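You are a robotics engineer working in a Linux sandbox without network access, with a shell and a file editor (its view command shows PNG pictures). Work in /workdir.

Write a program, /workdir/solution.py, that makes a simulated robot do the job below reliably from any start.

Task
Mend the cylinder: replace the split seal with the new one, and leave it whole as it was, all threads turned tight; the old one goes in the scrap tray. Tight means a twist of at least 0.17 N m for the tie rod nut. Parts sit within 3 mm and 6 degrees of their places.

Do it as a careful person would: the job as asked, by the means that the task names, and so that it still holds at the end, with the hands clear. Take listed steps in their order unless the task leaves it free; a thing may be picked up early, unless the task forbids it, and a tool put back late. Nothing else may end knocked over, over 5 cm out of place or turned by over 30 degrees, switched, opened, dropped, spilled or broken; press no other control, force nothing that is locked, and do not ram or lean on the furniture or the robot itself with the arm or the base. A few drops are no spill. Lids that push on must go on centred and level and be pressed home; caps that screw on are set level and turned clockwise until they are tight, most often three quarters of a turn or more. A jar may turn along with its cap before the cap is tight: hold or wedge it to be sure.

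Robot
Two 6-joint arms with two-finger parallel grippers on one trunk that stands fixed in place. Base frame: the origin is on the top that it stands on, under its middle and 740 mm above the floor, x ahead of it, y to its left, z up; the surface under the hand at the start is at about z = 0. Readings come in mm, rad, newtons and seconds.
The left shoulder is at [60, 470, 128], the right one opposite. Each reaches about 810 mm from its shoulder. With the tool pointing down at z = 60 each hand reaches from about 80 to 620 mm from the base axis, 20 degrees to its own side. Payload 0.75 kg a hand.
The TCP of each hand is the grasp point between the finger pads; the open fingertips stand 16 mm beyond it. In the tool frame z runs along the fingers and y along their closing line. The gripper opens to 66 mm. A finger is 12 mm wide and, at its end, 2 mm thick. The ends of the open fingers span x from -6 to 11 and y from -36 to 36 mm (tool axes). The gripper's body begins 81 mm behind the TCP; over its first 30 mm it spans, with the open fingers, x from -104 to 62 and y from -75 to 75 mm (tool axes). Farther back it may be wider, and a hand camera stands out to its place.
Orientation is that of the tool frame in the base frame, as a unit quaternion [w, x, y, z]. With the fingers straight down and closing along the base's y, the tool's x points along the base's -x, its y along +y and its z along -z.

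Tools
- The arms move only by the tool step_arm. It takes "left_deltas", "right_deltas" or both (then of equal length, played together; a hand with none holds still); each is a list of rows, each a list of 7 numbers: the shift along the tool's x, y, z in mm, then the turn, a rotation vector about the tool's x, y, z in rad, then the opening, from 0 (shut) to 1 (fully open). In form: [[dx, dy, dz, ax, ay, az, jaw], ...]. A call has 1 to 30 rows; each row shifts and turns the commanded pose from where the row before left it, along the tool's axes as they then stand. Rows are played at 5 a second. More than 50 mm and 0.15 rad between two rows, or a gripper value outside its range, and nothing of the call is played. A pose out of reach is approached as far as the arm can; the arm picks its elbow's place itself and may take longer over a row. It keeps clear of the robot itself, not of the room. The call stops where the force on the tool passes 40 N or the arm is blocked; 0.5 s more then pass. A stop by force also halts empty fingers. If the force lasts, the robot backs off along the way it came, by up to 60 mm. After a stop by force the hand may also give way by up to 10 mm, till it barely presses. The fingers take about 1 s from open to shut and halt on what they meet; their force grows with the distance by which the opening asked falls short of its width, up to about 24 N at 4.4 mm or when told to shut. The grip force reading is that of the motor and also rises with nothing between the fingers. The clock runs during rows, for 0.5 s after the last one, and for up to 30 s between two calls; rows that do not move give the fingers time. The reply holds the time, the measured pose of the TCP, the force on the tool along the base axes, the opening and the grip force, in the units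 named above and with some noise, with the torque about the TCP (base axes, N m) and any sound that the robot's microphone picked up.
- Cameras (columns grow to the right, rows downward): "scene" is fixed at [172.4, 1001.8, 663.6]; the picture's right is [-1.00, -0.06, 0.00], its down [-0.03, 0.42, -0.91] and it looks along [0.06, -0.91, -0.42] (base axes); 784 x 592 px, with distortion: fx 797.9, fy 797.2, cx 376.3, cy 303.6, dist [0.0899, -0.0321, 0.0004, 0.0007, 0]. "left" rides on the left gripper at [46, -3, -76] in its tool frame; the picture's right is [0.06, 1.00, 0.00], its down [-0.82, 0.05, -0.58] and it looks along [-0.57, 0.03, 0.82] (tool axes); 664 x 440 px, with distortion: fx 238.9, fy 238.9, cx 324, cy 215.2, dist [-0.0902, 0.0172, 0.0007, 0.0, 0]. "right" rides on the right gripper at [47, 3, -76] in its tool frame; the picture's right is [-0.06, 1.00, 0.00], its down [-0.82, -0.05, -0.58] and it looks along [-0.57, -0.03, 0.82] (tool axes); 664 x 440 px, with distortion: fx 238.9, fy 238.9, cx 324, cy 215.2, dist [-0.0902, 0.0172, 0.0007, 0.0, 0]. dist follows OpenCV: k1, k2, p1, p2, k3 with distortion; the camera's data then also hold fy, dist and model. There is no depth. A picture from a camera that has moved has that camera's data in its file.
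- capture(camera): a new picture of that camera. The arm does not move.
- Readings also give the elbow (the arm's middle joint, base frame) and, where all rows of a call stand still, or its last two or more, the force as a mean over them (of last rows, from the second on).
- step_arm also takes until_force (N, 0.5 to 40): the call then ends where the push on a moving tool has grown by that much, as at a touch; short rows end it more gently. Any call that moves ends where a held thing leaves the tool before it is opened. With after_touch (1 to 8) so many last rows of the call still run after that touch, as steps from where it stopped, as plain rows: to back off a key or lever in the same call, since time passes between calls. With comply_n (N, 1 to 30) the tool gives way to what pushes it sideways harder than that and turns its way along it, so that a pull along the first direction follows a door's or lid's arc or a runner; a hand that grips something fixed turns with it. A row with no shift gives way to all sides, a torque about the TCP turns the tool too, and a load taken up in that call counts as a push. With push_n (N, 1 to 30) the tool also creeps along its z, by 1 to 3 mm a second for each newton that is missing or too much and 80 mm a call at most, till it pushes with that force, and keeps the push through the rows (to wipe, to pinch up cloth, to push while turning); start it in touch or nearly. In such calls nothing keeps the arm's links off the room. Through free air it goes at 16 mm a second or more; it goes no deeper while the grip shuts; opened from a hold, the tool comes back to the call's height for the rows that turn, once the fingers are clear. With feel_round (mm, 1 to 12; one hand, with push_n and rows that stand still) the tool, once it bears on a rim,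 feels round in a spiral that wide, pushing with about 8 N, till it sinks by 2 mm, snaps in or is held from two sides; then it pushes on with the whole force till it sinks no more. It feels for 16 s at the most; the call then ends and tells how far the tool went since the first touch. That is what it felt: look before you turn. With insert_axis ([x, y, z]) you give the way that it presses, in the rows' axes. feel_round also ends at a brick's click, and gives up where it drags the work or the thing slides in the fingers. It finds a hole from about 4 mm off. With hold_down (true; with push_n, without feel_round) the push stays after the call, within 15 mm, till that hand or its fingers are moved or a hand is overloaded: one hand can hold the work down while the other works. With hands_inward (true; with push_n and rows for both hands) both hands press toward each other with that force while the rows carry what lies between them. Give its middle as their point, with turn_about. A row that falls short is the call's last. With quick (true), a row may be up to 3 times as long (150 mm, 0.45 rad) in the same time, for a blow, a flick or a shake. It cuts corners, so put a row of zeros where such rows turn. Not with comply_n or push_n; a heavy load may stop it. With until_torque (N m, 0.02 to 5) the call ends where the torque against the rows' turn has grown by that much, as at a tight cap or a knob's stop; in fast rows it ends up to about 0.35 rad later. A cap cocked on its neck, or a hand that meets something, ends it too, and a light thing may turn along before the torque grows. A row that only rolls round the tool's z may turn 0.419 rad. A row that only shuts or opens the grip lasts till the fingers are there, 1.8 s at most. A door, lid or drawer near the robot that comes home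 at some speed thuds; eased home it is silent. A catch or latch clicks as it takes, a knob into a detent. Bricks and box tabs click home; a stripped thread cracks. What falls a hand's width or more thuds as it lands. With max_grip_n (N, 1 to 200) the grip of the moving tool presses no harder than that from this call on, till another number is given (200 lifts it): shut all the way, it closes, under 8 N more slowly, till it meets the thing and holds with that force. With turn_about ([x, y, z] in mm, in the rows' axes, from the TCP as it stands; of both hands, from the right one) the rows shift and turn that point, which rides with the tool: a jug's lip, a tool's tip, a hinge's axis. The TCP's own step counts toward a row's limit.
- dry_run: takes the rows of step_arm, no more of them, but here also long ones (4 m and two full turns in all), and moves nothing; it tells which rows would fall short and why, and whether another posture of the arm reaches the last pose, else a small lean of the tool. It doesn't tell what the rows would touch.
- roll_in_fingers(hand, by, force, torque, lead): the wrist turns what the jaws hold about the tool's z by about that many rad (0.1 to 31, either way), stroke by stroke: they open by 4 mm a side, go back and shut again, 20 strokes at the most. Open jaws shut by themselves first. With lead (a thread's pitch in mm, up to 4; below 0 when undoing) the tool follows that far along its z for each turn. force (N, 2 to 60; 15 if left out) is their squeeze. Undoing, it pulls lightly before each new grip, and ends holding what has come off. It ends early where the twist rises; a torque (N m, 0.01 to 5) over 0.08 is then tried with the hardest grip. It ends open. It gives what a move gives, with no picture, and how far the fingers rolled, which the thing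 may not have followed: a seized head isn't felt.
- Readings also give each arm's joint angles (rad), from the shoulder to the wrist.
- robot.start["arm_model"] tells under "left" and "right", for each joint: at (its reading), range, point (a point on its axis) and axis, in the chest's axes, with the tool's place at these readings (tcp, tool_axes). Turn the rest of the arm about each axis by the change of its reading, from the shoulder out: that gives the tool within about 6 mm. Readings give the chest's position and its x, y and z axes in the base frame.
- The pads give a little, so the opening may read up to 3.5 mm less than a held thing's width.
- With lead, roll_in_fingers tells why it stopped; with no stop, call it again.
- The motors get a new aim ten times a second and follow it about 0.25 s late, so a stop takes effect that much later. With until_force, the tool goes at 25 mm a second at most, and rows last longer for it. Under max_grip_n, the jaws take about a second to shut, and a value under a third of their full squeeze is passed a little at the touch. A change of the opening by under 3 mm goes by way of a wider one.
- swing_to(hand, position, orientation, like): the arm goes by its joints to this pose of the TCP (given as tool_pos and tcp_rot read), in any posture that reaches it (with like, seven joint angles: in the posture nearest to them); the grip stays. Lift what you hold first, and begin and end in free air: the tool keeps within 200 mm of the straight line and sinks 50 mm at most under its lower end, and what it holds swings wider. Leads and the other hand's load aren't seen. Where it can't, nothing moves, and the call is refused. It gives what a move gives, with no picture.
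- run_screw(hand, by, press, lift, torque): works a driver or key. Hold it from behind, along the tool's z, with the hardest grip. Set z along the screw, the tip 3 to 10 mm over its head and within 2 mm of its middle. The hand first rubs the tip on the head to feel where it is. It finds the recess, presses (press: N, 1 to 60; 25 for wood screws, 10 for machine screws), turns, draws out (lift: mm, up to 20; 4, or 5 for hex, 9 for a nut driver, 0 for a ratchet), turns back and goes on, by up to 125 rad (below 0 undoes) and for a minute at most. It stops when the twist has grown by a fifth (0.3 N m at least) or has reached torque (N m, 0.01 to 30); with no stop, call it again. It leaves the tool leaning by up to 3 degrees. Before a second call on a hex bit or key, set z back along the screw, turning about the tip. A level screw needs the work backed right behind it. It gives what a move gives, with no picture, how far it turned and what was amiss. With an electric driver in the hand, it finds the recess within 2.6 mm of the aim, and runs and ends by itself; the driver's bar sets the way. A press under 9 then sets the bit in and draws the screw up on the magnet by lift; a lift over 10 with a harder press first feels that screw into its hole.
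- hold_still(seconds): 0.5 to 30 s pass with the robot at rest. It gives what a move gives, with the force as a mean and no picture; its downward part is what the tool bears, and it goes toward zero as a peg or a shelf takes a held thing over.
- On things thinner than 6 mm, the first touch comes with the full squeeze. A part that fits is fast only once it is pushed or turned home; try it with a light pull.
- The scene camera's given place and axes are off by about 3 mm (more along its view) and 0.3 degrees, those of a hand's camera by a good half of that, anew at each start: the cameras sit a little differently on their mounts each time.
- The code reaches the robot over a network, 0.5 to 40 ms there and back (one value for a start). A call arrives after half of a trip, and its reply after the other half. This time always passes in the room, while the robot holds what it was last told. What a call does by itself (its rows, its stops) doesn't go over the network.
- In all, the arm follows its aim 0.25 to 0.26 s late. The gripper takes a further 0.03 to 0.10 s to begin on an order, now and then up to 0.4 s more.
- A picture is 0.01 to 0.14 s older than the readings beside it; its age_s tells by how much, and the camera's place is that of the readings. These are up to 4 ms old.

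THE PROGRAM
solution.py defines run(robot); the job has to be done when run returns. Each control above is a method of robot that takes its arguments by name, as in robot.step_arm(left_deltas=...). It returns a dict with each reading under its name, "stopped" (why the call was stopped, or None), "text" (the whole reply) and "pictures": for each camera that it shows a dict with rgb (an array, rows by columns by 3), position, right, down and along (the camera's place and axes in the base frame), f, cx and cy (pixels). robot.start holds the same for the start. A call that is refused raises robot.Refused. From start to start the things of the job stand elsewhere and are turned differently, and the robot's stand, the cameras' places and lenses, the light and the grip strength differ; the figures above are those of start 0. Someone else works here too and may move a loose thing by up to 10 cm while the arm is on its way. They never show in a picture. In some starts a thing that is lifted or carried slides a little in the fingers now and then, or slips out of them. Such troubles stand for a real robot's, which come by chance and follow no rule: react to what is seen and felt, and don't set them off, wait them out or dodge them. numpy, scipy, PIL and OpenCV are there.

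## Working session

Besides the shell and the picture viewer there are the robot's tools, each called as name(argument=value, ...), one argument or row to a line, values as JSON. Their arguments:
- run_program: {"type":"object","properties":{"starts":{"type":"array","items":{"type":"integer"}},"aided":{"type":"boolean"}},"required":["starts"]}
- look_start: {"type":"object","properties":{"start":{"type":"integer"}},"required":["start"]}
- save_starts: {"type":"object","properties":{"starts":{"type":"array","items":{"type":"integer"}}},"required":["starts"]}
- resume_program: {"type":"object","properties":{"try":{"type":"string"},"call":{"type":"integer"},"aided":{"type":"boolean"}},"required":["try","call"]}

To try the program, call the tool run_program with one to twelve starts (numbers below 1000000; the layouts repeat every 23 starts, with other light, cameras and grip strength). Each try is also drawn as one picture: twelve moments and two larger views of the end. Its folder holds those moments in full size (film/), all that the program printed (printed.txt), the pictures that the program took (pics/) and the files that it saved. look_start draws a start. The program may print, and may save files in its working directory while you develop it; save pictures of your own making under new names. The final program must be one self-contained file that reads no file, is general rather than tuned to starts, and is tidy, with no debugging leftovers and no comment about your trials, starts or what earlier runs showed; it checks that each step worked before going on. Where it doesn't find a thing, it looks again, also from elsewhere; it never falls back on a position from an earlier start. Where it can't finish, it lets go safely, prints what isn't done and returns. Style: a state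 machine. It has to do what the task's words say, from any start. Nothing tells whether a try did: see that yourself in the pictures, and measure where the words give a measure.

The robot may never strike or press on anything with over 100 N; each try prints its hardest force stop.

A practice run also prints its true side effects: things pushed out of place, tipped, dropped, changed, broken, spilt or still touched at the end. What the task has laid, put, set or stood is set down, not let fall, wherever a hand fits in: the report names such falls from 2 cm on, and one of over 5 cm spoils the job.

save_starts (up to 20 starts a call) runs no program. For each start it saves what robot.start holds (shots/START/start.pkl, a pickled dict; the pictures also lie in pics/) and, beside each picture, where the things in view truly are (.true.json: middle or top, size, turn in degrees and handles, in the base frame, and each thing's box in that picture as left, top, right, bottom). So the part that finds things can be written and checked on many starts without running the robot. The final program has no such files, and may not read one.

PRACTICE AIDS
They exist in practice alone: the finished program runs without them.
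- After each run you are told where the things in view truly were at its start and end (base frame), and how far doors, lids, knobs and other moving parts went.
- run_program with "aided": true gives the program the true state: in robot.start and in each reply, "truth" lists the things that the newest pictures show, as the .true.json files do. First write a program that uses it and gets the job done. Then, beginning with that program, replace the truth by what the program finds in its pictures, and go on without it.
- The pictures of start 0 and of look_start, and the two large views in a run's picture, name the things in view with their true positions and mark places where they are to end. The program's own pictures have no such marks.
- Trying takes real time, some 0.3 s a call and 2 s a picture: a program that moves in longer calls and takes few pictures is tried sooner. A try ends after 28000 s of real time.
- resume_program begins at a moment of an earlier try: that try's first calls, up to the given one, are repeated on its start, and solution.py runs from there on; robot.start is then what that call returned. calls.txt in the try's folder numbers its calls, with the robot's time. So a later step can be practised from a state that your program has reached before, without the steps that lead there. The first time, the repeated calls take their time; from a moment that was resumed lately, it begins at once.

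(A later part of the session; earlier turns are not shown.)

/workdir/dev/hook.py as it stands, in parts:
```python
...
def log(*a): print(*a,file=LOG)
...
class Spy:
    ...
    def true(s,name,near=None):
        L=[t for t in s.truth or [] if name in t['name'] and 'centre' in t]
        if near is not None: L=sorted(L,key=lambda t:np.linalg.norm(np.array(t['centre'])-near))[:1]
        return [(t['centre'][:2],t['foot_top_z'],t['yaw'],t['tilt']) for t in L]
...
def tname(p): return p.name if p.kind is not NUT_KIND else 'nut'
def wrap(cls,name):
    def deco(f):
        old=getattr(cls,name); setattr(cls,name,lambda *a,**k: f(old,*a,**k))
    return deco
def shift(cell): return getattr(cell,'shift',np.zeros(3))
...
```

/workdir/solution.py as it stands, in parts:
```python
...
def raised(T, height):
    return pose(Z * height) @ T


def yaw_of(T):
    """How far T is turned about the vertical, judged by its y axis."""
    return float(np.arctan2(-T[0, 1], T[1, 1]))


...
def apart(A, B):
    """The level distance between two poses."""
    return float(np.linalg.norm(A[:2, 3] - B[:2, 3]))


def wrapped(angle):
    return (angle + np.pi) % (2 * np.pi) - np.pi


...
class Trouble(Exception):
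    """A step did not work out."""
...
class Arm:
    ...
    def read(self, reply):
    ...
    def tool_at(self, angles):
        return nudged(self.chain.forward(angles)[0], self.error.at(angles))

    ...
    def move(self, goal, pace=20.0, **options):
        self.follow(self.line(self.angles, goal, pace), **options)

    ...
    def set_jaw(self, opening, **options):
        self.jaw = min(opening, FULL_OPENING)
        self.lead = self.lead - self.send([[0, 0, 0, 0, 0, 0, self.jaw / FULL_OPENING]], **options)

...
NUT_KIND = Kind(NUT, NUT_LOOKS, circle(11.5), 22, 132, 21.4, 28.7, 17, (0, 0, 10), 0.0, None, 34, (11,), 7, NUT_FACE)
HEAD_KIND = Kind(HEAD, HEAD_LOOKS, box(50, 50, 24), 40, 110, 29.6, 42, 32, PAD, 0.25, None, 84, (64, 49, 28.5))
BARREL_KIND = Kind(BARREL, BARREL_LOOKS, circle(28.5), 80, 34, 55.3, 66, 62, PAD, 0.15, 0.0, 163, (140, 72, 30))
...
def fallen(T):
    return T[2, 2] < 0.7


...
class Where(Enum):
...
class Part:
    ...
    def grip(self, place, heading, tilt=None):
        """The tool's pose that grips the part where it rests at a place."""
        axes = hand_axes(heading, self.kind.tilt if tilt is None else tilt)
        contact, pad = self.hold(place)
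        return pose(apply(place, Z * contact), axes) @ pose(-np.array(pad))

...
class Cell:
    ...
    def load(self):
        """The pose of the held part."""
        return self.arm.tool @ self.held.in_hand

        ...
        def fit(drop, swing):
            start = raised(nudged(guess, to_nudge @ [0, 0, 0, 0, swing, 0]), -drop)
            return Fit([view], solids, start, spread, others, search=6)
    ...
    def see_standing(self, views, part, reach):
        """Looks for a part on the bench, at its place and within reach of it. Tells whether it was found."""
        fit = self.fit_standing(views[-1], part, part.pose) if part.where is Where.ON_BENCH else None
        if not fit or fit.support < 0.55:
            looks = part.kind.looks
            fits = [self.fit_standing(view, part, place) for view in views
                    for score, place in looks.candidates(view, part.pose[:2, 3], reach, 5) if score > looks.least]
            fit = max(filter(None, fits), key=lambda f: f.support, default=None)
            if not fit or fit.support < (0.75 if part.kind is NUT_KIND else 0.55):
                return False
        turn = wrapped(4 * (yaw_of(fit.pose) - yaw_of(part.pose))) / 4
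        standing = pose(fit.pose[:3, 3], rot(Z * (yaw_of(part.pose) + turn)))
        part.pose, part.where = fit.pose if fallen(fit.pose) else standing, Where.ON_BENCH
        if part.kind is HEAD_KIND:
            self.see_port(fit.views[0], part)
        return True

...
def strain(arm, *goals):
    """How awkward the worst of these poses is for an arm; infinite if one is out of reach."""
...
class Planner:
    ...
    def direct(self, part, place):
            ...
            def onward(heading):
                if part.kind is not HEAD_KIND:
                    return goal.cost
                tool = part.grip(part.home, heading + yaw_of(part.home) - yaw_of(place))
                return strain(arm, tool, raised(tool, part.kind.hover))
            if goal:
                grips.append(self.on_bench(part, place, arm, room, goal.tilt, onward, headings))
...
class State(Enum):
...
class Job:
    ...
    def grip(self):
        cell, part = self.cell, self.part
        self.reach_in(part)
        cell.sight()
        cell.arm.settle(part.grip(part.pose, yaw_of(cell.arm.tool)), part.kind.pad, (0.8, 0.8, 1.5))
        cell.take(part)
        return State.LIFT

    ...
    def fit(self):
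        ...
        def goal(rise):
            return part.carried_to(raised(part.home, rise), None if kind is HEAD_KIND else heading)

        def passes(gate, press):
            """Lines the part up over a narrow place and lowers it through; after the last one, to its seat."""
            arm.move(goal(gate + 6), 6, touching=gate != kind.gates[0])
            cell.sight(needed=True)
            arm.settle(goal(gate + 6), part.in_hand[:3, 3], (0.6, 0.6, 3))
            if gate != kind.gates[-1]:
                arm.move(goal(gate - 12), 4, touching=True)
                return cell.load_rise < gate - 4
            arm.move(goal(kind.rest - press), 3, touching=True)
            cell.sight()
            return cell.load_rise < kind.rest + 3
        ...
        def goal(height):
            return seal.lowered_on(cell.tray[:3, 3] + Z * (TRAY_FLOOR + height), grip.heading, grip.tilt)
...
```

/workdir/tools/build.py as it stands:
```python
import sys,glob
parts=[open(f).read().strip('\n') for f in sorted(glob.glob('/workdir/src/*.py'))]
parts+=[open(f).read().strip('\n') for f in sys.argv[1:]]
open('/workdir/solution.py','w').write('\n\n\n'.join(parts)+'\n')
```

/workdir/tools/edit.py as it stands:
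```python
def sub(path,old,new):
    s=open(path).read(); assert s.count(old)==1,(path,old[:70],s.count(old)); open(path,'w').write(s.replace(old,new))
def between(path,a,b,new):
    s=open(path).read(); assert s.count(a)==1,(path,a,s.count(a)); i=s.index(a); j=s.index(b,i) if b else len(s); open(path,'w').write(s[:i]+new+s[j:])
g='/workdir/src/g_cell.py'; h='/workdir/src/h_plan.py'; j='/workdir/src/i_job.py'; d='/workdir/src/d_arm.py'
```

```bash
cd /workdir && grep -n "FETCH barrel" -A12 runs/024_start73/log.txt | cut -c1-170;  grep -n "PARK barrel" -A3 runs/024_start73/log.txt | cut -c1-170; grep -n "GRIP barrel" -A1 runs/024_start73/log.txt | cut -c1-170;  grep -n "FIT barrel" -A1 runs/024_start73/log.txt | cut -c1-170
```

```text
216:== FETCH barrel call 369 t 707.7 cpu 154
217-  travel r 370 372 [120.  -34.2 139.1] heading -0 q [1.53, 0.3, 1.48, -0.18, 1.32, 1.59] miss [1.6 0.6 2.8]
218-  sight 373 r 0.86/561 fix [-0.   0.1  0.1  0.   0.1  0. ] at [121.6 -33.5 141.9]
219-  standing barrel True 0.94/205 [118.6 -34.3  -0.5  -7.9   0. ] [([119.0, -35.0], [0.0, 80.0], -98.0, 0)] None
220-  sight 375 r 0.82/573 fix [ 0.1  0.1 -0.1 -0.   0.  -0.1] at [119.5 -34.7 104.9]
221-  standing barrel True 0.87/246 [118.6 -34.2   0.5  -7.9   0. ] [([119.0, -35.0], [0.0, 80.0], -98.0, 0)] None
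222-  settle True 3 [ 0.2 -0.  -2.7  0.1 -0.  -0. ]
223-  move 379 z 72.9 miss [-0.4  1.2 -0.6  0.4 -0.2  0.3] F [1.2 1.9 4.8]
224-  settle False 6 [ 0.8  0.6 -1.1 -0.1 -0.5  0.1]
225-  take 387 55.3 32.4 [3.9 0.  9.2]
226-== LIFT barrel call 387 t 737.1 cpu 157
227-  sight 389 r 64 64 38 45 72 39 41 48 45 35 0.79/352 fix [ 0.2 -0.1 -0.1 -0.   0.   0.1] at [120.3 -35.7 107. ] load [117.7 -36.8  34.3  -8.1   0.8] slid [ 0.1  0.1  
228-== FIT barrel call 389 t 738.8 cpu 158
156:== PARK barrel call 297 t 591.5 cpu 130
157-  travel r 297 298 [117.5 -34.1  96.9] heading 82 q [1.47, 0.23, 1.73, -0.05, 0.97, 0.06] miss [ 3.3 -2.   2.4]
158-  sight 299 r 0.81/229 0.92/236 fix [-1.   0.2  0.4  0.1  0.   0.1] at [119.8 -36.   99.7] load [119.9 -36.9  28.   -8.4   0.6] slid [ 0.1  0.1 -0.  -0.1  0.1  0. ] [
159-  move 300 z 66.9 miss [1.3 1.5 4.6 0.6 0.  0.1] F [-0.3 -0.4 13.9]
138:== GRIP barrel call 273 t 555.7 cpu 125
139-  travel r 274 275 [243.   2. 205.] heading 90 q [1.23, 0.42, 1.07, -0.01, 1.47, -0.33] miss [-5.6 -0.5 -1.2]
228:== FIT barrel call 389 t 738.8 cpu 158
229-  travel r 389 390 [242.9   2.5 273.7] heading 90 q [1.21, 0.51, 0.68, 0.02, 1.76, -0.33] miss [ 1.6 -0.2  2.5]
```

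```bash
cd /workdir && python3 - <<'EOF'
import sys; sys.path.insert(0,'tools')
from edit import *
sub(j,'''            if gate != kind.gates[-1]:
                arm.move(goal(gate - 12), 4, touching=True)
                return cell.load_rise < gate - 4
            arm.move(goal(kind.rest - press), 3, touching=True)
''','''            if gate - 12 > kind.rest:
                arm.move(goal(gate - 12), 4, touching=True)
                if cell.load_rise > gate - 4 or gate != kind.gates[-1]:
                    return cell.load_rise < gate - 4
            arm.move(goal(kind.rest - press), 3, touching=True)
''')
sub(h,'''                if part.kind is not HEAD_KIND:
                    return goal.cost
                tool = part.grip(part.home, heading + yaw_of(part.home) - yaw_of(place))
                return strain(arm, tool, raised(tool, part.kind.hover))
''','''                """The head must go back turned as it was, and the barrel does so if that comes easily."""
                as_it_was = heading + yaw_of(part.home) - yaw_of(place)
                if part.kind is not HEAD_KIND:
                    return goal.cost + 2 * (part.kind is BARREL_KIND and abs(wrapped(as_it_was - goal.heading)) > 0.08)
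                tool = part.grip(part.home, as_it_was)
                return strain(arm, tool, raised(tool, part.kind.hover))
''')
sub(g,'''        turn = wrapped(4 * (yaw_of(fit.pose) - yaw_of(part.pose))) / 4
''','''        turn = wrapped(4 * (yaw_of(fit.pose) - yaw_of(part.pose))) / 4 * (part.kind is HEAD_KIND)
''')
EOF
cat > dev/stress.py <<'EOF'
S=int(os.getcwd().split('start')[-1]); RNG=np.random.default_rng(S+1000*int(os.getcwd().split('/')[-1][:3]))
class D: left=None; cell=None; open_rows=0; n=0; done={}
CHANCE={'nut':.15,'other':.75}; MOST=2
@wrap(Cell,'take')
def _(old,cell,part):
    old(cell,part); D.cell=cell; key=(part.name,apart(part.pose,part.home)<12); D.key=key
    D.left=RNG.uniform(30,280) if RNG.random()<CHANCE['nut' if part.kind is NUT_KIND else 'other'] and D.done.get(key,0)<MOST and not fallen(part.pose) else None
@wrap(Arm,'rows')
def _(old,arm,commands):
    rows=old(arm,commands)
    for r in rows[len(rows)-D.open_rows:]: r[6]=min(1,(arm.opening+9)/66)
    return rows
@wrap(Arm,'play')
def _(old,arm,path,*a,**k):
    cell=D.cell
    if D.left is None or not cell.held: return old(arm,path,*a,**k)
    P=np.array([arm.tool_at(q)[:3,3] for q in (arm.angles,*path)]); d=np.cumsum(np.linalg.norm(np.diff(P,axis=0),axis=1))
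    if d[-1]<D.left: D.left-=d[-1]; return old(arm,path,*a,**k)
    i=int(np.searchsorted(d,D.left)); path=(path+path[-1:]*2)[:min(30,i+3)]; D.left=None; D.open_rows=3; part=cell.held; D.done[D.key]=D.done.get(D.key,0)+1
    try: old(arm,path,*a,**k)
    finally: D.open_rows=0
    arm.set_jaw(0); R.hold_still(seconds=1.5); R.capture(camera='scene')
    log('#### DROP',R.n,part.name,'off' if D.key[1] else 'on','from',(cell.load[:3,3]-cell.cylinder[:3,3]).round(),'truth',R.true(tname(part),cell.load[:3,3]*[1,1,0]),'cyl',cell.cylinder[:2,3]+shift(cell)[:2])
    raise Trouble('dropped')
@wrap(Job,'step')
def _(old,job,state):
    if state in (State.SCREW,State.TIGHTEN) and len([n for n in job.nuts if n.where is Where.MOUNTED])>=1: log('#### REACHED NUTS'); return State.DONE
    return old(job,state)
EOF
python3 tools/build.py dev/hook.py dev/stress.py && python3 -c "import ast;ast.parse(open('/workdir/solution.py').read())"
```

```text
(no output)
```

run_program(
  starts=[92,93,94,95,96,97,98,99,100,101],
  aided=true,
)

```text
start 92: the program ran to its end; ended at 955 s after 461 calls; force stops 0; side effects: none; picture: runs/025_start92/film.png
truly, at the start (base frame, mm): piston rod middle [243.0, 0.0, 98.0], turned -90.0 degrees; new seal middle [122.0, -71.0, 7.0], turned -128.0 degrees; cylinder barrel middle [243.0, 0.0, 74.0], turned -90.0 degrees; cylinder head middle [237.0, 0.0, 129.0], turned -90.0 degrees; tie rod nut middle [215.0, 28.0, 143.0], turned -90.0 degrees; tie rod nut middle [271.0, 28.0, 143.0], turned -90.0 degrees; tie rod nut middle [215.0, -28.0, 143.0], turned -90.0 degrees; tie rod nut middle [271.0, -28.0, 143.0], turned -90.0 degrees; scrap tray top [262.0, -176.0, 4.0], turned -56.0 degrees; scrap tray middle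 [262.0, -176.0, 11.0], turned -56.0 degrees; yellow-capped suction cup middle [68.0, -230.0, 22.0], turned -80.0 degrees; leaflet middle [571.0, -73.0, 133.0], turned -101.0 degrees
truly, at the end (base frame, mm): piston rod middle [243.0, 0.0, 98.0], turned -91.0 degrees; new seal middle [176.0, -83.0, 13.0], turned -126.0 degrees; cylinder barrel middle [327.0, 160.0, 40.0], turned -49.0 degrees; cylinder head middle [95.0, 57.0, 20.0], turned -53.0 degrees; tie rod nut middle [262.0, 74.0, 21.0], turned -60.0 degrees; tie rod nut middle [236.0, 144.0, 11.0], turned -73.0 degrees; tie rod nut middle [371.0, -120.0, 11.0], turned 177.0 degrees; tie rod nut middle [374.0, -255.0, 11.0], turned -105.0 degrees; split seal middle [260.0, -175.0, 11.0], turned -121.0 degrees; scrap tray top [262.0, -176.0, 4.0], turned -56.0 degrees; brass stem nut middle [278.0, 480.0, 7.0], turned -90.0 degrees; bellows cup middle [348.0, 480.0, 15.0], turned -90.0 degrees; backing plate middle [206.0, 550.0, 16.0], turned -90.0 degrees; brass stem nut middle [278.0, 545.0, 7.0], turned -90.0 degrees; plate rest middle [206.0, 550.0, 6.0], turned -90.0 degrees; bellows cup middle [348.0, 545.0, 15.0], turned -90.0 degrees
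Setback: dropped.
Setback: dropped.
Setback: dropped.
Setback: dropped.
Setback: dropped.
Setback: the new seal is not as it was last seen.
Setback: the new seal is not as it was last seen.
Setback: the new seal is not as it was last seen.
Setback: the new seal is not as it was last seen.
Setback: the new seal is not as it was last seen.
Setback: the new seal is not as it was last seen.
Setback: the new seal is not as it was last seen.
Setback: the new seal is not as it was last seen.
Setback: the new seal is not as it was last seen.
Setback: the new seal is not as it was last seen.
Not done: fourth nut (fetch), third nut (fetch), second nut (fetch), first nut (fetch), head (fetch), barrel (fetch), new seal (search)

start 93: the program ran to its end; ended at 1088 s after 445 calls; force stops 0; side effects: none; picture: runs/025_start93/film.png
truly, at the start (base frame, mm): piston rod middle [243.0, -100.0, 98.0], turned -90.0 degrees; new seal middle [131.0, -213.0, 7.0], turned 105.0 degrees; cylinder barrel middle [243.0, -100.0, 74.0], turned -90.0 degrees; cylinder head middle [237.0, -100.0, 129.0], turned -90.0 degrees; tie rod nut middle [215.0, -72.0, 143.0], turned -90.0 degrees; tie rod nut middle [271.0, -72.0, 143.0], turned -90.0 degrees; tie rod nut middle [215.0, -128.0, 143.0], turned -90.0 degrees; tie rod nut middle [271.0, -128.0, 143.0], turned -90.0 degrees; scrap tray top [243.0, -390.0, 4.0], turned -90.0 degrees; scrap tray middle [243.0, -390.0, 11.0], turned -90.0 degrees; bellows cup middle [348.0, 445.0, 15.0], turned -90.0 degrees; bellows cup middle [348.0, 510.0, 15.0], turned -90.0 degrees; brass stem nut middle [278.0, 445.0, 7.0], turned -90.0 degrees; brass stem nut middle [278.0, 510.0, 7.0], turned -90.0 degrees; backing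 plate middle [206.0, 450.0, 16.0], turned -90.0 degrees; bellows cup middle [348.0, 380.0, 15.0], turned -90.0 degrees
truly, at the end (base frame, mm): piston rod middle [243.0, -100.0, 98.0], turned -90.0 degrees; new seal middle [131.0, -213.0, 7.0], turned 105.0 degrees; cylinder barrel middle [243.0, -100.0, 74.0], turned -90.0 degrees; cylinder head middle [237.0, -100.0, 130.0], turned -90.0 degrees; tie rod nut middle [386.0, -238.0, 11.0], turned -95.0 degrees; tie rod nut middle [311.0, -239.0, 11.0], turned -173.0 degrees; tie rod nut middle [60.0, -137.0, 11.0], turned 178.0 degrees; tie rod nut middle [359.0, -313.0, 11.0], turned 172.0 degrees; scrap tray top [243.0, -390.0, 4.0], turned -90.0 degrees; backing plate middle [206.0, 450.0, 16.0], turned -90.0 degrees; scrap tray middle [243.0, -390.0, 11.0], turned -90.0 degrees; brass stem nut middle [278.0, 380.0, 7.0], turned -90.0 degrees; brass stem nut middle [278.0, 445.0, 7.0], turned -90.0 degrees; plate rest middle [206.0, 450.0, 6.0], turned -90.0 degrees; bellows cup middle [348.0, 380.0, 15.0], turned -90.0 degrees; bellows cup middle [348.0, 445.0, 15.0], turned -90.0 degrees
Setback: dropped.
Setback: the head is not found.
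Setback: the head is not found.
Setback: the head is not found.
Setback: the head is not found.
Setback: the cylinder is not seen as it should be.
Setback: the cylinder is not seen as it should be.
Setback: the cylinder is not seen as it should be.
Setback: the cylinder is not seen as it should be.
Setback: the cylinder is not seen as it should be.
Setback: the cylinder is not seen as it should be.
Setback: the cylinder is not seen as it should be.
Setback: the cylinder is not seen as it should be.
Setback: the cylinder is not seen as it should be.
Setback: the cylinder is not seen as it should be.
Setback: the cylinder is not seen as it should be.
Setback: the cylinder is not seen as it should be.
Not done: fourth nut (fetch), third nut (fetch), second nut (fetch), first nut (fetch), head (fetch), new seal (fetch), split seal (grip), barrel (grip)

start 94: the program ran to its end; ended at 1613 s after 809 calls; force stops 0; side effects: none; picture: runs/025_start94/film.png
truly, at the start (base frame, mm): piston rod middle [243.0, -100.0, 98.0], turned -90.0 degrees; new seal middle [183.0, 10.0, 7.0], turned 108.0 degrees; cylinder barrel middle [243.0, -100.0, 74.0], turned -90.0 degrees; cylinder head middle [237.0, -100.0, 129.0], turned -90.0 degrees; tie rod nut middle [215.0, -72.0, 143.0], turned -90.0 degrees; tie rod nut middle [271.0, -72.0, 143.0], turned -90.0 degrees; tie rod nut middle [215.0, -128.0, 143.0], turned -90.0 degrees; tie rod nut middle [271.0, -128.0, 143.0], turned -90.0 degrees; scrap tray top [206.0, -347.0, 4.0], turned 132.0 degrees; bellows cup middle [348.0, 445.0, 15.0], turned -90.0 degrees; bellows cup middle [348.0, 510.0, 15.0], turned -90.0 degrees; brass stem nut middle [278.0, 445.0, 7.0], turned -90.0 degrees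; brass stem nut middle [278.0, 510.0, 7.0], turned -90.0 degrees; backing plate middle [206.0, 450.0, 16.0], turned -90.0 degrees; bellows cup middle [348.0, 380.0, 15.0], turned -90.0 degrees; brass stem nut middle [278.0, 380.0, 7.0], turned -90.0 degrees
truly, at the end (base frame, mm): piston rod middle [243.0, -100.0, 98.0], turned -89.0 degrees; new seal middle [243.0, -100.0, 57.0], turned 113.0 degrees; cylinder barrel middle [145.0, -178.0, 28.0], turned -171.0 degrees; cylinder head middle [428.0, -201.0, 20.0], turned -140.0 degrees; tie rod nut middle [358.0, -346.0, 11.0], turned 137.0 degrees; tie rod nut middle [104.0, -187.0, 11.0], turned -102.0 degrees; tie rod nut middle [319.0, -290.0, 11.0], turned -120.0 degrees; tie rod nut middle [433.0, -347.0, 11.0], turned 133.0 degrees; split seal middle [211.0, -350.0, 11.0], turned 96.0 degrees; scrap tray top [206.0, -347.0, 4.0], turned 132.0 degrees; backing plate middle [206.0, 450.0, 16.0], turned -90.0 degrees; brass stem nut middle [278.0, 380.0, 7.0], turned -90.0 degrees; brass stem nut middle [278.0, 445.0, 7.0], turned -90.0 degrees; plate rest middle [206.0, 450.0, 6.0], turned -90.0 degrees; scrap tray middle [206.0, -347.0, 11.0], turned 132.0 degrees; bellows cup middle [348.0, 380.0, 15.0], turned -90.0 degrees
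Setback: dropped.
Setback: the cylinder is not seen as it should be.
Setback: dropped.
Setback: dropped.
Setback: dropped.
Setback: dropped.
Setback: dropped.
Setback: dropped.
Setback: the barrel is not found.
Setback: the barrel is not found.
Setback: the barrel is not found.
Setback: the barrel is not found.
Setback: the barrel is not found.
Setback: the barrel is not found.
Setback: the barrel is not found.
Setback: the barrel is not found.
Setback: the barrel is not found.
Setback: the barrel is not found.
Setback: the barrel is not found.
Not done: fourth nut (fetch), third nut (fetch), second nut (fetch), first nut (fetch), head (fetch), barrel (search)

start 95: the program ran to its end; ended at 1232 s after 620 calls; force stops 0; side effects: none; picture: runs/025_start95/film.png
truly, at the start (base frame, mm): piston rod middle [243.0, 0.0, 98.0], turned -90.0 degrees; new seal middle [77.0, -81.0, 7.0], turned 63.0 degrees; cylinder barrel middle [243.0, 0.0, 74.0], turned -90.0 degrees; cylinder head middle [237.0, 0.0, 129.0], turned -90.0 degrees; tie rod nut middle [215.0, 28.0, 143.0], turned -90.0 degrees; tie rod nut middle [271.0, 28.0, 143.0], turned -90.0 degrees; tie rod nut middle [215.0, -28.0, 143.0], turned -90.0 degrees; tie rod nut middle [271.0, -28.0, 143.0], turned -90.0 degrees; scrap tray top [243.0, -290.0, 4.0], turned -90.0 degrees; scrap tray middle [243.0, -290.0, 11.0], turned -90.0 degrees; leaflet middle [537.0, 103.0, 133.0], turned -89.0 degrees; yellow-capped suction cup middle [68.0, -230.0, 22.0], turned -80.0 degrees
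truly, at the end (base frame, mm): piston rod middle [244.0, 1.0, 98.0], turned -91.0 degrees; new seal middle [77.0, -81.0, 7.0], turned 63.0 degrees; cylinder barrel middle [257.0, 13.0, 104.0], turned -73.0 degrees; cylinder head middle [46.0, 162.0, 20.0], turned -112.0 degrees; tie rod nut middle [169.0, 145.0, 11.0], turned 162.0 degrees; tie rod nut middle [244.0, 147.0, 11.0], turned -84.0 degrees; tie rod nut middle [289.0, -150.0, 11.0], turned 171.0 degrees; tie rod nut middle [366.0, -149.0, 11.0], turned -122.0 degrees; split seal middle [244.0, 1.0, 57.0], turned -88.0 degrees; scrap tray top [243.0, -290.0, 4.0], turned -90.0 degrees; brass stem nut middle [278.0, 480.0, 7.0], turned -90.0 degrees; scrap tray middle [243.0, -290.0, 11.0], turned -90.0 degrees; bellows cup middle [348.0, 480.0, 15.0], turned -90.0 degrees; backing plate middle [206.0, 550.0, 16.0], turned -90.0 degrees; brass stem nut middle [278.0, 545.0, 7.0], turned -90.0 degrees; plate rest middle [206.0, 550.0, 6.0], turned -90.0 degrees
Setback: dropped.
Setback: dropped.
Setback: dropped.
Setback: dropped.
Setback: the barrel is not found.
Setback: the barrel is not found.
Setback: the barrel is not found.
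Setback: the barrel is not found.
Setback: the barrel is not found.
Setback: the barrel is not found.
Setback: the cylinder is not seen as it should be.
Setback: the cylinder is not seen as it should be.
Setback: the cylinder is not seen as it should be.
Setback: the cylinder is not seen as it should be.
Setback: the cylinder is not seen as it should be.
Setback: the cylinder is not seen as it should be.
Setback: the cylinder is not seen as it should be.
Setback: the cylinder is not seen as it should be.
Setback: the cylinder is not seen as it should be.
Setback: the cylinder is not seen as it should be.
Setback: the cylinder is not seen as it should be.
Setback: the cylinder is not seen as it should be.
Not done: fourth nut (fetch), third nut (fetch), second nut (fetch), first nut (fetch), head (fetch), barrel (fetch), new seal (fetch), split seal (grip)

start 96: the program ran to its end; ended at 1522 s after 799 calls; force stops 0; side effects: cy nut3 was dropped, not set down; cy nut2 was dropped, not set down; cy barrel was dropped, not set down; cy nut0 was dropped, not set down; picture: runs/025_start96/film.png
truly, at the start (base frame, mm): piston rod middle [243.0, 0.0, 98.0], turned -90.0 degrees; new seal middle [311.0, -159.0, 7.0], turned 177.0 degrees; cylinder barrel middle [243.0, 0.0, 74.0], turned -90.0 degrees; cylinder head middle [237.0, 0.0, 129.0], turned -90.0 degrees; tie rod nut middle [215.0, 28.0, 143.0], turned -90.0 degrees; tie rod nut middle [271.0, 28.0, 143.0], turned -90.0 degrees; tie rod nut middle [215.0, -28.0, 143.0], turned -90.0 degrees; tie rod nut middle [271.0, -28.0, 143.0], turned -90.0 degrees; scrap tray top [180.0, -187.0, 4.0], turned 7.0 degrees; scrap tray middle [180.0, -187.0, 11.0], turned 7.0 degrees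; leaflet middle [517.0, -71.0, 133.0], turned -70.0 degrees; yellow-capped suction cup middle [68.0, -230.0, 22.0], turned -80.0 degrees
truly, at the end (base frame, mm): piston rod middle [243.0, 0.0, 98.0], turned -91.0 degrees; new seal middle [243.0, 0.0, 57.0], turned -151.0 degrees; cylinder barrel middle [151.0, -73.0, 28.0], turned -143.0 degrees; cylinder head middle [323.0, -403.0, 20.0], turned -144.0 degrees; tie rod nut middle [159.0, 142.0, 11.0], turned 159.0 degrees; tie rod nut middle [235.0, 141.0, 11.0], turned -76.0 degrees; tie rod nut middle [359.0, -133.0, 11.0], turned -88.0 degrees; tie rod nut middle [380.0, -125.0, 11.0], turned -67.0 degrees; split seal middle [180.0, -188.0, 11.0], turned -59.0 degrees; scrap tray top [180.0, -187.0, 4.0], turned 7.0 degrees; brass stem nut middle [278.0, 480.0, 7.0], turned -90.0 degrees; bellows cup middle [348.0, 480.0, 15.0], turned -90.0 degrees; backing plate middle [206.0, 550.0, 16.0], turned -90.0 degrees; brass stem nut middle [278.0, 545.0, 7.0], turned -90.0 degrees; plate rest middle [206.0, 550.0, 6.0], turned -90.0 degrees; bellows cup middle [348.0, 545.0, 15.0], turned -90.0 degrees
Setback: dropped.
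Setback: dropped.
Setback: dropped.
Setback: dropped.
Setback: dropped.
Setback: the fingers do not go down round the new seal.
Setback: the fingers do not go down round the new seal.
Setback: the fingers do not go down round the new seal.
Setback: the fingers do not go down round the new seal.
Setback: dropped.
Setback: dropped.
Setback: dropped.
Setback: the barrel is not seen on the cylinder.
Setback: the barrel is not found.
Setback: the barrel is not found.
Setback: the barrel is not found.
Setback: the barrel is not found.
Setback: the barrel is not found.
Setback: the barrel is not found.
Setback: the barrel is not found.
Setback: the barrel is not found.
Not done: fourth nut (fetch), third nut (fetch), second nut (fetch), first nut (fetch), head (fetch), barrel (search)

start 97: the program ran to its end; ended at 1175 s after 574 calls; force stops 0; side effects: none; picture: runs/025_start97/film.png
truly, at the start (base frame, mm): piston rod middle [243.0, -100.0, 98.0], turned -90.0 degrees; new seal middle [356.0, -78.0, 7.0], turned -105.0 degrees; cylinder barrel middle [243.0, -100.0, 74.0], turned -90.0 degrees; cylinder head middle [237.0, -100.0, 129.0], turned -90.0 degrees; tie rod nut middle [215.0, -72.0, 143.0], turned -90.0 degrees; tie rod nut middle [271.0, -72.0, 143.0], turned -90.0 degrees; tie rod nut middle [215.0, -128.0, 143.0], turned -90.0 degrees; tie rod nut middle [271.0, -128.0, 143.0], turned -90.0 degrees; scrap tray top [230.0, -348.0, 4.0], turned -153.0 degrees; scrap tray middle [230.0, -348.0, 11.0], turned -153.0 degrees; bellows cup middle [348.0, 445.0, 15.0], turned -90.0 degrees; bellows cup middle [348.0, 510.0, 15.0], turned -90.0 degrees; brass stem nut middle [278.0, 445.0, 7.0], turned -90.0 degrees; brass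 stem nut middle [278.0, 510.0, 7.0], turned -90.0 degrees; backing plate middle [206.0, 450.0, 16.0], turned -90.0 degrees; bellows cup middle [348.0, 380.0, 15.0], turned -90.0 degrees
truly, at the end (base frame, mm): piston rod middle [243.0, -100.0, 98.0], turned -91.0 degrees; new seal middle [391.0, -162.0, 7.0], turned -124.0 degrees; cylinder barrel middle [433.0, -423.0, 40.0], turned -171.0 degrees; cylinder head middle [318.0, -276.0, 20.0], turned 39.0 degrees; tie rod nut middle [60.0, -142.0, 11.0], turned 179.0 degrees; tie rod nut middle [118.0, -185.0, 11.0], turned -109.0 degrees; tie rod nut middle [195.0, -202.0, 11.0], turned 49.0 degrees; tie rod nut middle [181.0, -223.0, 11.0], turned 157.0 degrees; split seal middle [234.0, -347.0, 11.0], turned 66.0 degrees; scrap tray top [212.0, -358.0, 4.0], turned -158.0 degrees; backing plate middle [206.0, 450.0, 16.0], turned -90.0 degrees; brass stem nut middle [278.0, 380.0, 7.0], turned -90.0 degrees; brass stem nut middle [278.0, 445.0, 7.0], turned -90.0 degrees; scrap tray middle [212.0, -358.0, 11.0], turned -158.0 degrees; plate rest middle [206.0, 450.0, 6.0], turned -90.0 degrees; bellows cup middle [348.0, 380.0, 15.0], turned -90.0 degrees
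Setback: dropped.
Setback: dropped.
Setback: dropped.
Setback: the head is not found.
Setback: the head is not found.
Setback: dropped.
Setback: dropped.
Setback: dropped.
Setback: dropped.
Setback: dropped.
Setback: neither hand can get at the new seal.
Setback: neither hand can get at the new seal.
Setback: neither hand can get at the new seal.
Setback: neither hand can get at the new seal.
Setback: neither hand can get at the new seal.
Setback: neither hand can get at the new seal.
Setback: neither hand can get at the new seal.
Setback: neither hand can get at the new seal.
Setback: neither hand can get at the new seal.
Setback: neither hand can get at the new seal.
Setback: neither hand can get at the new seal.
Not done: fourth nut (fetch), third nut (fetch), second nut (fetch), first nut (fetch), head (fetch), barrel (fetch), new seal (search)

start 98: the program ran to its end; ended at 2316 s after 830 calls; force stops 0; side effects: none; picture: runs/025_start98/film.png
truly, at the start (base frame, mm): piston rod middle [243.0, -100.0, 98.0], turned -90.0 degrees; new seal middle [76.0, -134.0, 7.0], turned -179.0 degrees; cylinder barrel middle [243.0, -100.0, 74.0], turned -90.0 degrees; cylinder head middle [237.0, -100.0, 129.0], turned -90.0 degrees; tie rod nut middle [215.0, -72.0, 143.0], turned -90.0 degrees; tie rod nut middle [271.0, -72.0, 143.0], turned -90.0 degrees; tie rod nut middle [215.0, -128.0, 143.0], turned -90.0 degrees; tie rod nut middle [271.0, -128.0, 143.0], turned -90.0 degrees; scrap tray top [209.0, -294.0, 4.0], turned 169.0 degrees; bellows cup middle [348.0, 445.0, 15.0], turned -90.0 degrees; bellows cup middle [348.0, 510.0, 15.0], turned -90.0 degrees; bellows cup middle [348.0, 380.0, 15.0], turned -90.0 degrees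; brass stem nut middle [278.0, 445.0, 7.0], turned -90.0 degrees; brass stem nut middle [278.0, 510.0, 7.0], turned -90.0 degrees; brass stem nut middle [278.0, 380.0, 7.0], turned -90.0 degrees; scrap tray middle [209.0, -294.0, 11.0], turned 169.0 degrees
truly, at the end (base frame, mm): piston rod middle [243.0, -100.0, 98.0], turned -90.0 degrees; cylinder barrel middle [243.0, -100.0, 74.0], turned -128.0 degrees; cylinder head middle [415.0, -51.0, 24.0], turned -22.0 degrees; tie rod nut middle [295.0, -358.0, 11.0], turned 157.0 degrees; tie rod nut middle [343.0, -311.0, 11.0], turned -99.0 degrees; tie rod nut middle [304.0, -607.0, 11.0], turned 41.0 degrees; tie rod nut middle [405.0, -401.0, 11.0], turned 138.0 degrees; split seal middle [212.0, -296.0, 11.0], turned -94.0 degrees; scrap tray top [208.0, -296.0, 4.0], turned 169.0 degrees; backing plate middle [206.0, 450.0, 16.0], turned -90.0 degrees; brass stem nut middle [278.0, 380.0, 7.0], turned -90.0 degrees; brass stem nut middle [278.0, 445.0, 7.0], turned -90.0 degrees; plate rest middle [206.0, 450.0, 6.0], turned -90.0 degrees; bellows cup middle [348.0, 380.0, 15.0], turned -90.0 degrees; bellows cup middle [348.0, 445.0, 15.0], turned -90.0 degrees; brass stem nut middle [278.0, 510.0, 7.0], turned -90.0 degrees
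Setback: dropped.
Setback: dropped.
Setback: the head is not found.
Setback: dropped.
Setback: dropped.
Setback: dropped.
Setback: dropped.
Setback: neither hand can get at the head.
Setback: the head is not found.
Setback: the head is not found.
Setback: the head is not found.
Setback: the head is not found.
Setback: the head is not found.
Setback: the head is not found.
Setback: the head is not found.
Setback: the head is not found.
Setback: the head is not found.
Not done: fourth nut (fetch), third nut (fetch), second nut (fetch), first nut (fetch), head (search)

start 99: the program ran to its end; ended at 974 s after 484 calls; force stops 0; side effects: cy barrel on the floor; cy worn seal was dropped, not set down; picture: runs/025_start99/film.png
truly, at the start (base frame, mm): piston rod middle [243.0, -100.0, 98.0], turned -90.0 degrees; new seal middle [135.0, -40.0, 7.0], turned 106.0 degrees; cylinder barrel middle [243.0, -100.0, 74.0], turned -90.0 degrees; cylinder head middle [237.0, -100.0, 129.0], turned -90.0 degrees; tie rod nut middle [215.0, -72.0, 143.0], turned -90.0 degrees; tie rod nut middle [271.0, -72.0, 143.0], turned -90.0 degrees; tie rod nut middle [215.0, -128.0, 143.0], turned -90.0 degrees; tie rod nut middle [271.0, -128.0, 143.0], turned -90.0 degrees; scrap tray top [203.0, -309.0, 4.0], turned -122.0 degrees; bellows cup middle [348.0, 445.0, 15.0], turned -90.0 degrees; bellows cup middle [348.0, 510.0, 15.0], turned -90.0 degrees; bellows cup middle [348.0, 380.0, 15.0], turned -90.0 degrees; brass stem nut middle [278.0, 445.0, 7.0], turned -90.0 degrees; brass stem nut middle [278.0, 510.0, 7.0], turned -90.0 degrees; brass stem nut middle [278.0, 380.0, 7.0], turned -90.0 degrees; backing plate middle [206.0, 450.0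, 16.0], turned -90.0 degrees
truly, at the end (base frame, mm): piston rod middle [243.0, -100.0, 98.0], turned -90.0 degrees; new seal middle [135.0, -40.0, 7.0], turned 106.0 degrees; cylinder head middle [319.0, -551.0, 20.0], turned -170.0 degrees; tie rod nut middle [335.0, -437.0, 11.0], turned 179.0 degrees; tie rod nut middle [108.0, -164.0, 11.0], turned -106.0 degrees; tie rod nut middle [320.0, -362.0, 11.0], turned -108.0 degrees; tie rod nut middle [64.0, -225.0, 11.0], turned -126.0 degrees; split seal middle [241.0, -99.0, 63.0], turned -106.0 degrees; scrap tray top [203.0, -309.0, 4.0], turned -122.0 degrees; backing plate middle [206.0, 450.0, 16.0], turned -90.0 degrees; brass stem nut middle [278.0, 380.0, 7.0], turned -90.0 degrees; brass stem nut middle [278.0, 445.0, 7.0], turned -90.0 degrees; plate rest middle [206.0, 450.0, 6.0], turned -90.0 degrees; bellows cup middle [348.0, 380.0, 15.0], turned -90.0 degrees; bellows cup middle [348.0, 445.0, 15.0], turned -90.0 degrees; brass stem nut middle [278.0, 510.0, 7.0], turned -90.0 degrees
Setback: dropped.
Setback: dropped.
Setback: dropped.
Setback: the split seal is not seen on the cylinder.
Setback: the split seal is not seen on the cylinder.
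Setback: the split seal is not seen on the cylinder.
Setback: the split seal is not seen on the cylinder.
Setback: the split seal is not seen on the cylinder.
Setback: the split seal is not seen on the cylinder.
Setback: the split seal is not seen on the cylinder.
Setback: the split seal is not seen on the cylinder.
Setback: the split seal is not seen on the cylinder.
Setback: the split seal is not seen on the cylinder.
Not done: fourth nut (fetch), third nut (fetch), second nut (fetch), first nut (fetch), head (fetch), barrel (fetch), new seal (fetch), split seal (search)

start 100: the program ran to its end; ended at 917 s after 463 calls; force stops 0; side effects: none; picture: runs/025_start100/film.png
truly, at the start (base frame, mm): piston rod middle [243.0, -100.0, 98.0], turned -90.0 degrees; new seal middle [102.0, -105.0, 7.0], turned -154.0 degrees; cylinder barrel middle [243.0, -100.0, 74.0], turned -90.0 degrees; cylinder head middle [237.0, -100.0, 129.0], turned -90.0 degrees; tie rod nut middle [215.0, -72.0, 143.0], turned -90.0 degrees; tie rod nut middle [271.0, -72.0, 143.0], turned -90.0 degrees; tie rod nut middle [215.0, -128.0, 143.0], turned -90.0 degrees; tie rod nut middle [271.0, -128.0, 143.0], turned -90.0 degrees; scrap tray top [243.0, -390.0, 4.0], turned -90.0 degrees; bellows cup middle [348.0, 445.0, 15.0], turned -90.0 degrees; bellows cup middle [348.0, 510.0, 15.0], turned -90.0 degrees; bellows cup middle [348.0, 380.0, 15.0], turned -90.0 degrees; scrap tray middle [243.0, -390.0, 11.0], turned -90.0 degrees; brass stem nut middle [278.0, 445.0, 7.0], turned -90.0 degrees; brass stem nut middle [278.0, 510.0, 7.0], turned -90.0 degrees; brass stem nut middle [278.0, 380.0, 7.0], turned -90.0 degrees
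truly, at the end (base frame, mm): piston rod middle [243.0, -100.0, 98.0], turned -90.0 degrees; new seal middle [102.0, -105.0, 7.0], turned -154.0 degrees; cylinder barrel middle [380.0, -302.0, 40.0], turned -153.0 degrees; cylinder head middle [406.0, -433.0, 20.0], turned -145.0 degrees; tie rod nut middle [349.0, -225.0, 11.0], turned -177.0 degrees; tie rod nut middle [367.0, -152.0, 11.0], turned 154.0 degrees; tie rod nut middle [274.0, -243.0, 11.0], turned 162.0 degrees; tie rod nut middle [425.0, -226.0, 11.0], turned -91.0 degrees; split seal middle [244.0, -98.0, 63.0], turned -95.0 degrees; scrap tray top [243.0, -390.0, 4.0], turned -90.0 degrees; backing plate middle [206.0, 450.0, 16.0], turned -90.0 degrees; brass stem nut middle [278.0, 380.0, 7.0], turned -90.0 degrees; scrap tray middle [243.0, -390.0, 11.0], turned -90.0 degrees; brass stem nut middle [278.0, 445.0, 7.0], turned -90.0 degrees; plate rest middle [206.0, 450.0, 6.0], turned -90.0 degrees; bellows cup middle [348.0, 380.0, 15.0], turned -90.0 degrees
Setback: dropped.
Setback: dropped.
Setback: the split seal is not seen on the cylinder.
Setback: the split seal is not seen on the cylinder.
Setback: the split seal is not seen on the cylinder.
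Setback: the split seal is not seen on the cylinder.
Setback: the split seal is not seen on the cylinder.
Setback: the split seal is not seen on the cylinder.
Setback: the split seal is not seen on the cylinder.
Setback: the split seal is not seen on the cylinder.
Setback: the split seal is not seen on the cylinder.
Setback: the split seal is not seen on the cylinder.
Not done: fourth nut (fetch), third nut (fetch), second nut (fetch), first nut (fetch), head (fetch), barrel (fetch), new seal (fetch), split seal (search)

start 101: the program ran to its end; ended at 1547 s after 763 calls; force stops 0; side effects: cy barrel on the floor; picture: runs/025_start101/film.png
truly, at the start (base frame, mm): piston rod middle [243.0, -100.0, 98.0], turned -90.0 degrees; new seal middle [59.0, -147.0, 7.0], turned -18.0 degrees; cylinder barrel middle [243.0, -100.0, 74.0], turned -90.0 degrees; cylinder head middle [237.0, -100.0, 129.0], turned -90.0 degrees; tie rod nut middle [215.0, -72.0, 143.0], turned -90.0 degrees; tie rod nut middle [271.0, -72.0, 143.0], turned -90.0 degrees; tie rod nut middle [215.0, -128.0, 143.0], turned -90.0 degrees; tie rod nut middle [271.0, -128.0, 143.0], turned -90.0 degrees; scrap tray top [243.0, -390.0, 4.0], turned -90.0 degrees; bellows cup middle [348.0, 445.0, 15.0], turned -90.0 degrees; bellows cup middle [348.0, 510.0, 15.0], turned -90.0 degrees; bellows cup middle [348.0, 380.0, 15.0], turned -90.0 degrees; brass stem nut middle [278.0, 445.0, 7.0], turned -90.0 degrees; brass stem nut middle [278.0, 510.0, 7.0], turned -90.0 degrees; brass stem nut middle [278.0, 380.0, 7.0], turned -90.0 degrees; scrap tray middle [243.0, -390.0, 11.0], turned -90.0 degrees
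truly, at the end (base frame, mm): piston rod middle [243.0, -100.0, 98.0], turned -90.0 degrees; new seal middle [59.0, -147.0, 7.0], turned -18.0 degrees; cylinder barrel middle [-202.0, -689.0, -712.0], turned 104.0 degrees; cylinder head middle [373.0, -189.0, 20.0], turned -97.0 degrees; tie rod nut middle [320.0, -245.0, 11.0], turned -175.0 degrees; tie rod nut middle [248.0, -248.0, 11.0], turned 137.0 degrees; tie rod nut middle [438.0, -178.0, 11.0], turned -88.0 degrees; tie rod nut middle [382.0, -290.0, 11.0], turned -118.0 degrees; split seal middle [243.0, -98.0, 63.0], turned -96.0 degrees; scrap tray top [243.0, -390.0, 4.0], turned -90.0 degrees; backing plate middle [206.0, 450.0, 16.0], turned -90.0 degrees; scrap tray middle [243.0, -390.0, 11.0], turned -90.0 degrees; brass stem nut middle [278.0, 380.0, 7.0], turned -90.0 degrees; brass stem nut middle [278.0, 445.0, 7.0], turned -90.0 degrees; plate rest middle [206.0, 450.0, 6.0], turned -90.0 degrees; bellows cup middle [348.0, 380.0, 15.0], turned -90.0 degrees
Setback: dropped.
Setback: dropped.
Setback: dropped.
Setback: dropped.
Setback: the barrel is not found.
Setback: the barrel is not found.
Setback: the barrel is not found.
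Setback: the barrel is not found.
Setback: the barrel is not found.
Setback: the barrel is not found.
Setback: the barrel is not found.
Setback: the barrel is not found.
Setback: dropped.
Setback: dropped.
Setback: the split seal is not seen on the cylinder.
Setback: the split seal is not seen on the cylinder.
Setback: the split seal is not seen on the cylinder.
Setback: the split seal is not seen on the cylinder.
Setback: the split seal is not seen on the cylinder.
Setback: the split seal is not seen on the cylinder.
Setback: the split seal is not seen on the cylinder.
Setback: the split seal is not seen on the cylinder.
Setback: the split seal is not seen on the cylinder.
Setback: the split seal is not seen on the cylinder.
Not done: fourth nut (fetch), third nut (fetch), second nut (fetch), first nut (fetch), head (fetch), barrel (fetch), new seal (fetch), split seal (search)
```

```bash
cd /workdir; grep -h "#### DROP" runs/025_start*/log.txt | wc -l; for f in runs/025_start*/log.txt; do echo "-- $f"; grep "#### DROP" $f | sed -E 's/#### DROP //; s/\.0//g' | cut -c1-150; done
```

```text
50
-- runs/025_start100/log.txt
312 split seal off from [ -2.   1. 164.] truth [([243, -99], [51, 65], -92, 0)] cyl [ 243. -100.]
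338 split seal off from [ -1.   2. 135.] truth [([244, -98], [48, 80], -95, 16)] cyl [ 243. -100.]
-- runs/025_start101/log.txt
262 head off from [  0.  -1. 178.] truth [([237, -100], [110, 149], -90, 0)] cyl [ 243. -100.]
291 head off from [ 154. -162.  195.] truth [([373, -188], [0, 39], -96, 0)] cyl [ 243. -100.]
319 barrel off from [ -1.  -0. 196.] truth [([243, -100], [34, 114], -88, 0)] cyl [ 243. -100.]
350 barrel off from [ 108. -114.  184.] truth [([-265, 99], [-713, -623], -152, 98)] cyl [ 243. -100.]
609 split seal off from [ -1.   1. 147.] truth [([243, -100], [51, 65], -94, 0)] cyl [ 243. -100.]
638 split seal off from [ -1.   4. 140.] truth [([244, -98], [49, 79], -96, 17)] cyl [ 243. -100.]
-- runs/025_start92/log.txt
125 second nut off from [ -8. -35. 207.] truth [([271, -28], [132, 154], -90, 0)] cyl [243.   0.]
209 third nut off from [ 32.  87. 190.] truth [([262, 74], [10, 32], -60, 0)] cyl [243.   0.]
295 head off from [-127.  164.  161.] truth [([95, 57], [0, 39], -53, 0)] cyl [243.   0.]
376 new seal on from [-126.  -66.   87.] truth [([106, -58], [0, 14], -125, 0)] cyl [243.   0.]
398 new seal on from [-140.  -58.  192.] truth [([176, -83], [-2, 29], -126, 17)] cyl [243.   0.]
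-- runs/025_start93/log.txt
255 head off from [ 72. -41. 206.] truth [([237, -100], [110, 149], -90, 0)] cyl [ 243. -100.]
-- runs/025_start94/log.txt
258 head off from [ 44. -33. 221.] truth [([237, -101], [138, 178], -95, 0)] cyl [ 243. -100.]
294 head off from [ 103. -100.  222.] truth [([428, -201], [0, 39], -140, 0)] cyl [ 243. -100.]
353 split seal off from [  31. -120.  203.] truth [([315, -334], [0, 14], -52, 180)] cyl [ 243. -100.]
376 split seal on from [  72. -234.   85.] truth [([318, -335], [0, 14], -55, 180)] cyl [ 243. -100.]
418 new seal on from [-31.  64. 209.] truth [([188, 12], [0, 14], 109, 0)] cyl [ 243. -100.]
444 new seal on from [-55. 113.  43.] truth [([189, 12], [0, 14], 108, 0)] cyl [ 243. -100.]
508 barrel on from [ 124. -139.  166.] truth [([145, -178], [-5, 60], -171, 90)] cyl [ 243. -100.]
-- runs/025_start95/log.txt
67 first nut off from [ -1. 147.  40.] truth [([244, 147], [0, 22], -84, 0)] cyl [243.   0.]
259 head off from [ -1.   0. 165.] truth [([237, 0], [110, 149], -90, 0)] cyl [243.   0.]
288 head off from [ -1.  -1. 264.] truth [([237, 0], [110, 149], -89, 0)] cyl [243.   0.]
355 barrel off from [ 65.  69. 190.] truth [([257, 13], [63, 145], -73, 1)] cyl [243.   0.]
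-- runs/025_start96/log.txt
126 second nut off from [ 119. -174.  177.] truth [([347, -152], [0, 22], -79, 0)] cyl [243.   0.]
190 third nut off from [-81. 145.  85.] truth [([159, 142], [0, 22], 159, 0)] cyl [243.   0.]
250 fourth nut off from [ 137. -161.  142.] truth [([366, -134], [0, 22], -66, 0)] cyl [243.   0.]
304 barrel off from [ -2.   1. 178.] truth [([243, 0], [34, 114], -88, 0)] cyl [243.   0.]
339 barrel off from [ -3.   0. 202.] truth [([243, 0], [34, 114], -90, 0)] cyl [243.   0.]
453 new seal on from [  67. -158.  158.] truth [([310, -158], [0, 14], -177, 0)] cyl [243.   0.]
481 new seal on from [  65. -157.  190.] truth [([315, -155], [0, 14], 180, 0)] cyl [243.   0.]
549 barrel on from [-48.   2. 198.] truth [([151, -73], [-10, 66], -143, 90)] cyl [243.   0.]
-- runs/025_start97/log.txt
125 second nut off from [  69. -131.  100.] truth [([318, -228], [0, 22], 156, 0)] cyl [ 243. -100.]
239 fourth nut off from [ -62. -128.  162.] truth [([189, -220], [0, 22], 157, 0)] cyl [ 243. -100.]
269 head off from [ 153. -193.  188.] truth [([318, -276], [0, 39], 39, 180)] cyl [ 243. -100.]
356 barrel off from [-0.  0. 85.] truth [([243, -100], [34, 114], -87, 0)] cyl [ 243. -100.]
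385 barrel off from [  1.  -0. 100.] truth [([243, -100], [34, 114], -87, 0)] cyl [ 243. -100.]
439 split seal off from [ -4.   3. 144.] truth [([243, -100], [51, 65], -99, 0)] cyl [ 243. -100.]
463 split seal off from [-1.  1. 94.] truth [([243, -100], [51, 65], -99, 0)] cyl [ 243. -100.]
515 new seal on from [ 161. -138.  181.] truth [([391, -162], [0, 14], -124, 0)] cyl [ 243. -100.]
-- runs/025_start98/log.txt
121 second nut off from [  39. -107.  180.] truth [([343, -311], [0, 22], -99, 0)] cyl [ 243. -100.]
271 head off from [  98. -101.  197.] truth [([415, -51], [-14, 62], -22, 144)] cyl [ 243. -100.]
376 new seal on from [-168.  -34.  245.] truth [([68, -142], [0, 14], 177, 0)] cyl [ 243. -100.]
405 new seal on from [-175.  -42.  149.] truth [([69, -142], [0, 14], 175, 0)] cyl [ 243. -100.]
468 barrel on from [ 101. -338.  114.] truth [([327, -477], [0, 80], 179, 0)] cyl [ 243. -100.]
489 barrel on from [ 118. -231.  150.] truth [([369, -425], [0, 80], -174, 0)] cyl [ 243. -100.]
-- runs/025_start99/log.txt
292 barrel off from [-123.   -0.  191.] truth [([-1828, -484], [-746, -678], 119, 90)] cyl [ 243. -100.]
332 split seal off from [ 10. -23. 208.] truth [([243, -100], [50, 64], -107, 0)] cyl [ 243. -100.]
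359 split seal off from [ -1.   0. 108.] truth [([242, -99], [49, 79], -106, 16)] cyl [ 243. -100.]
```

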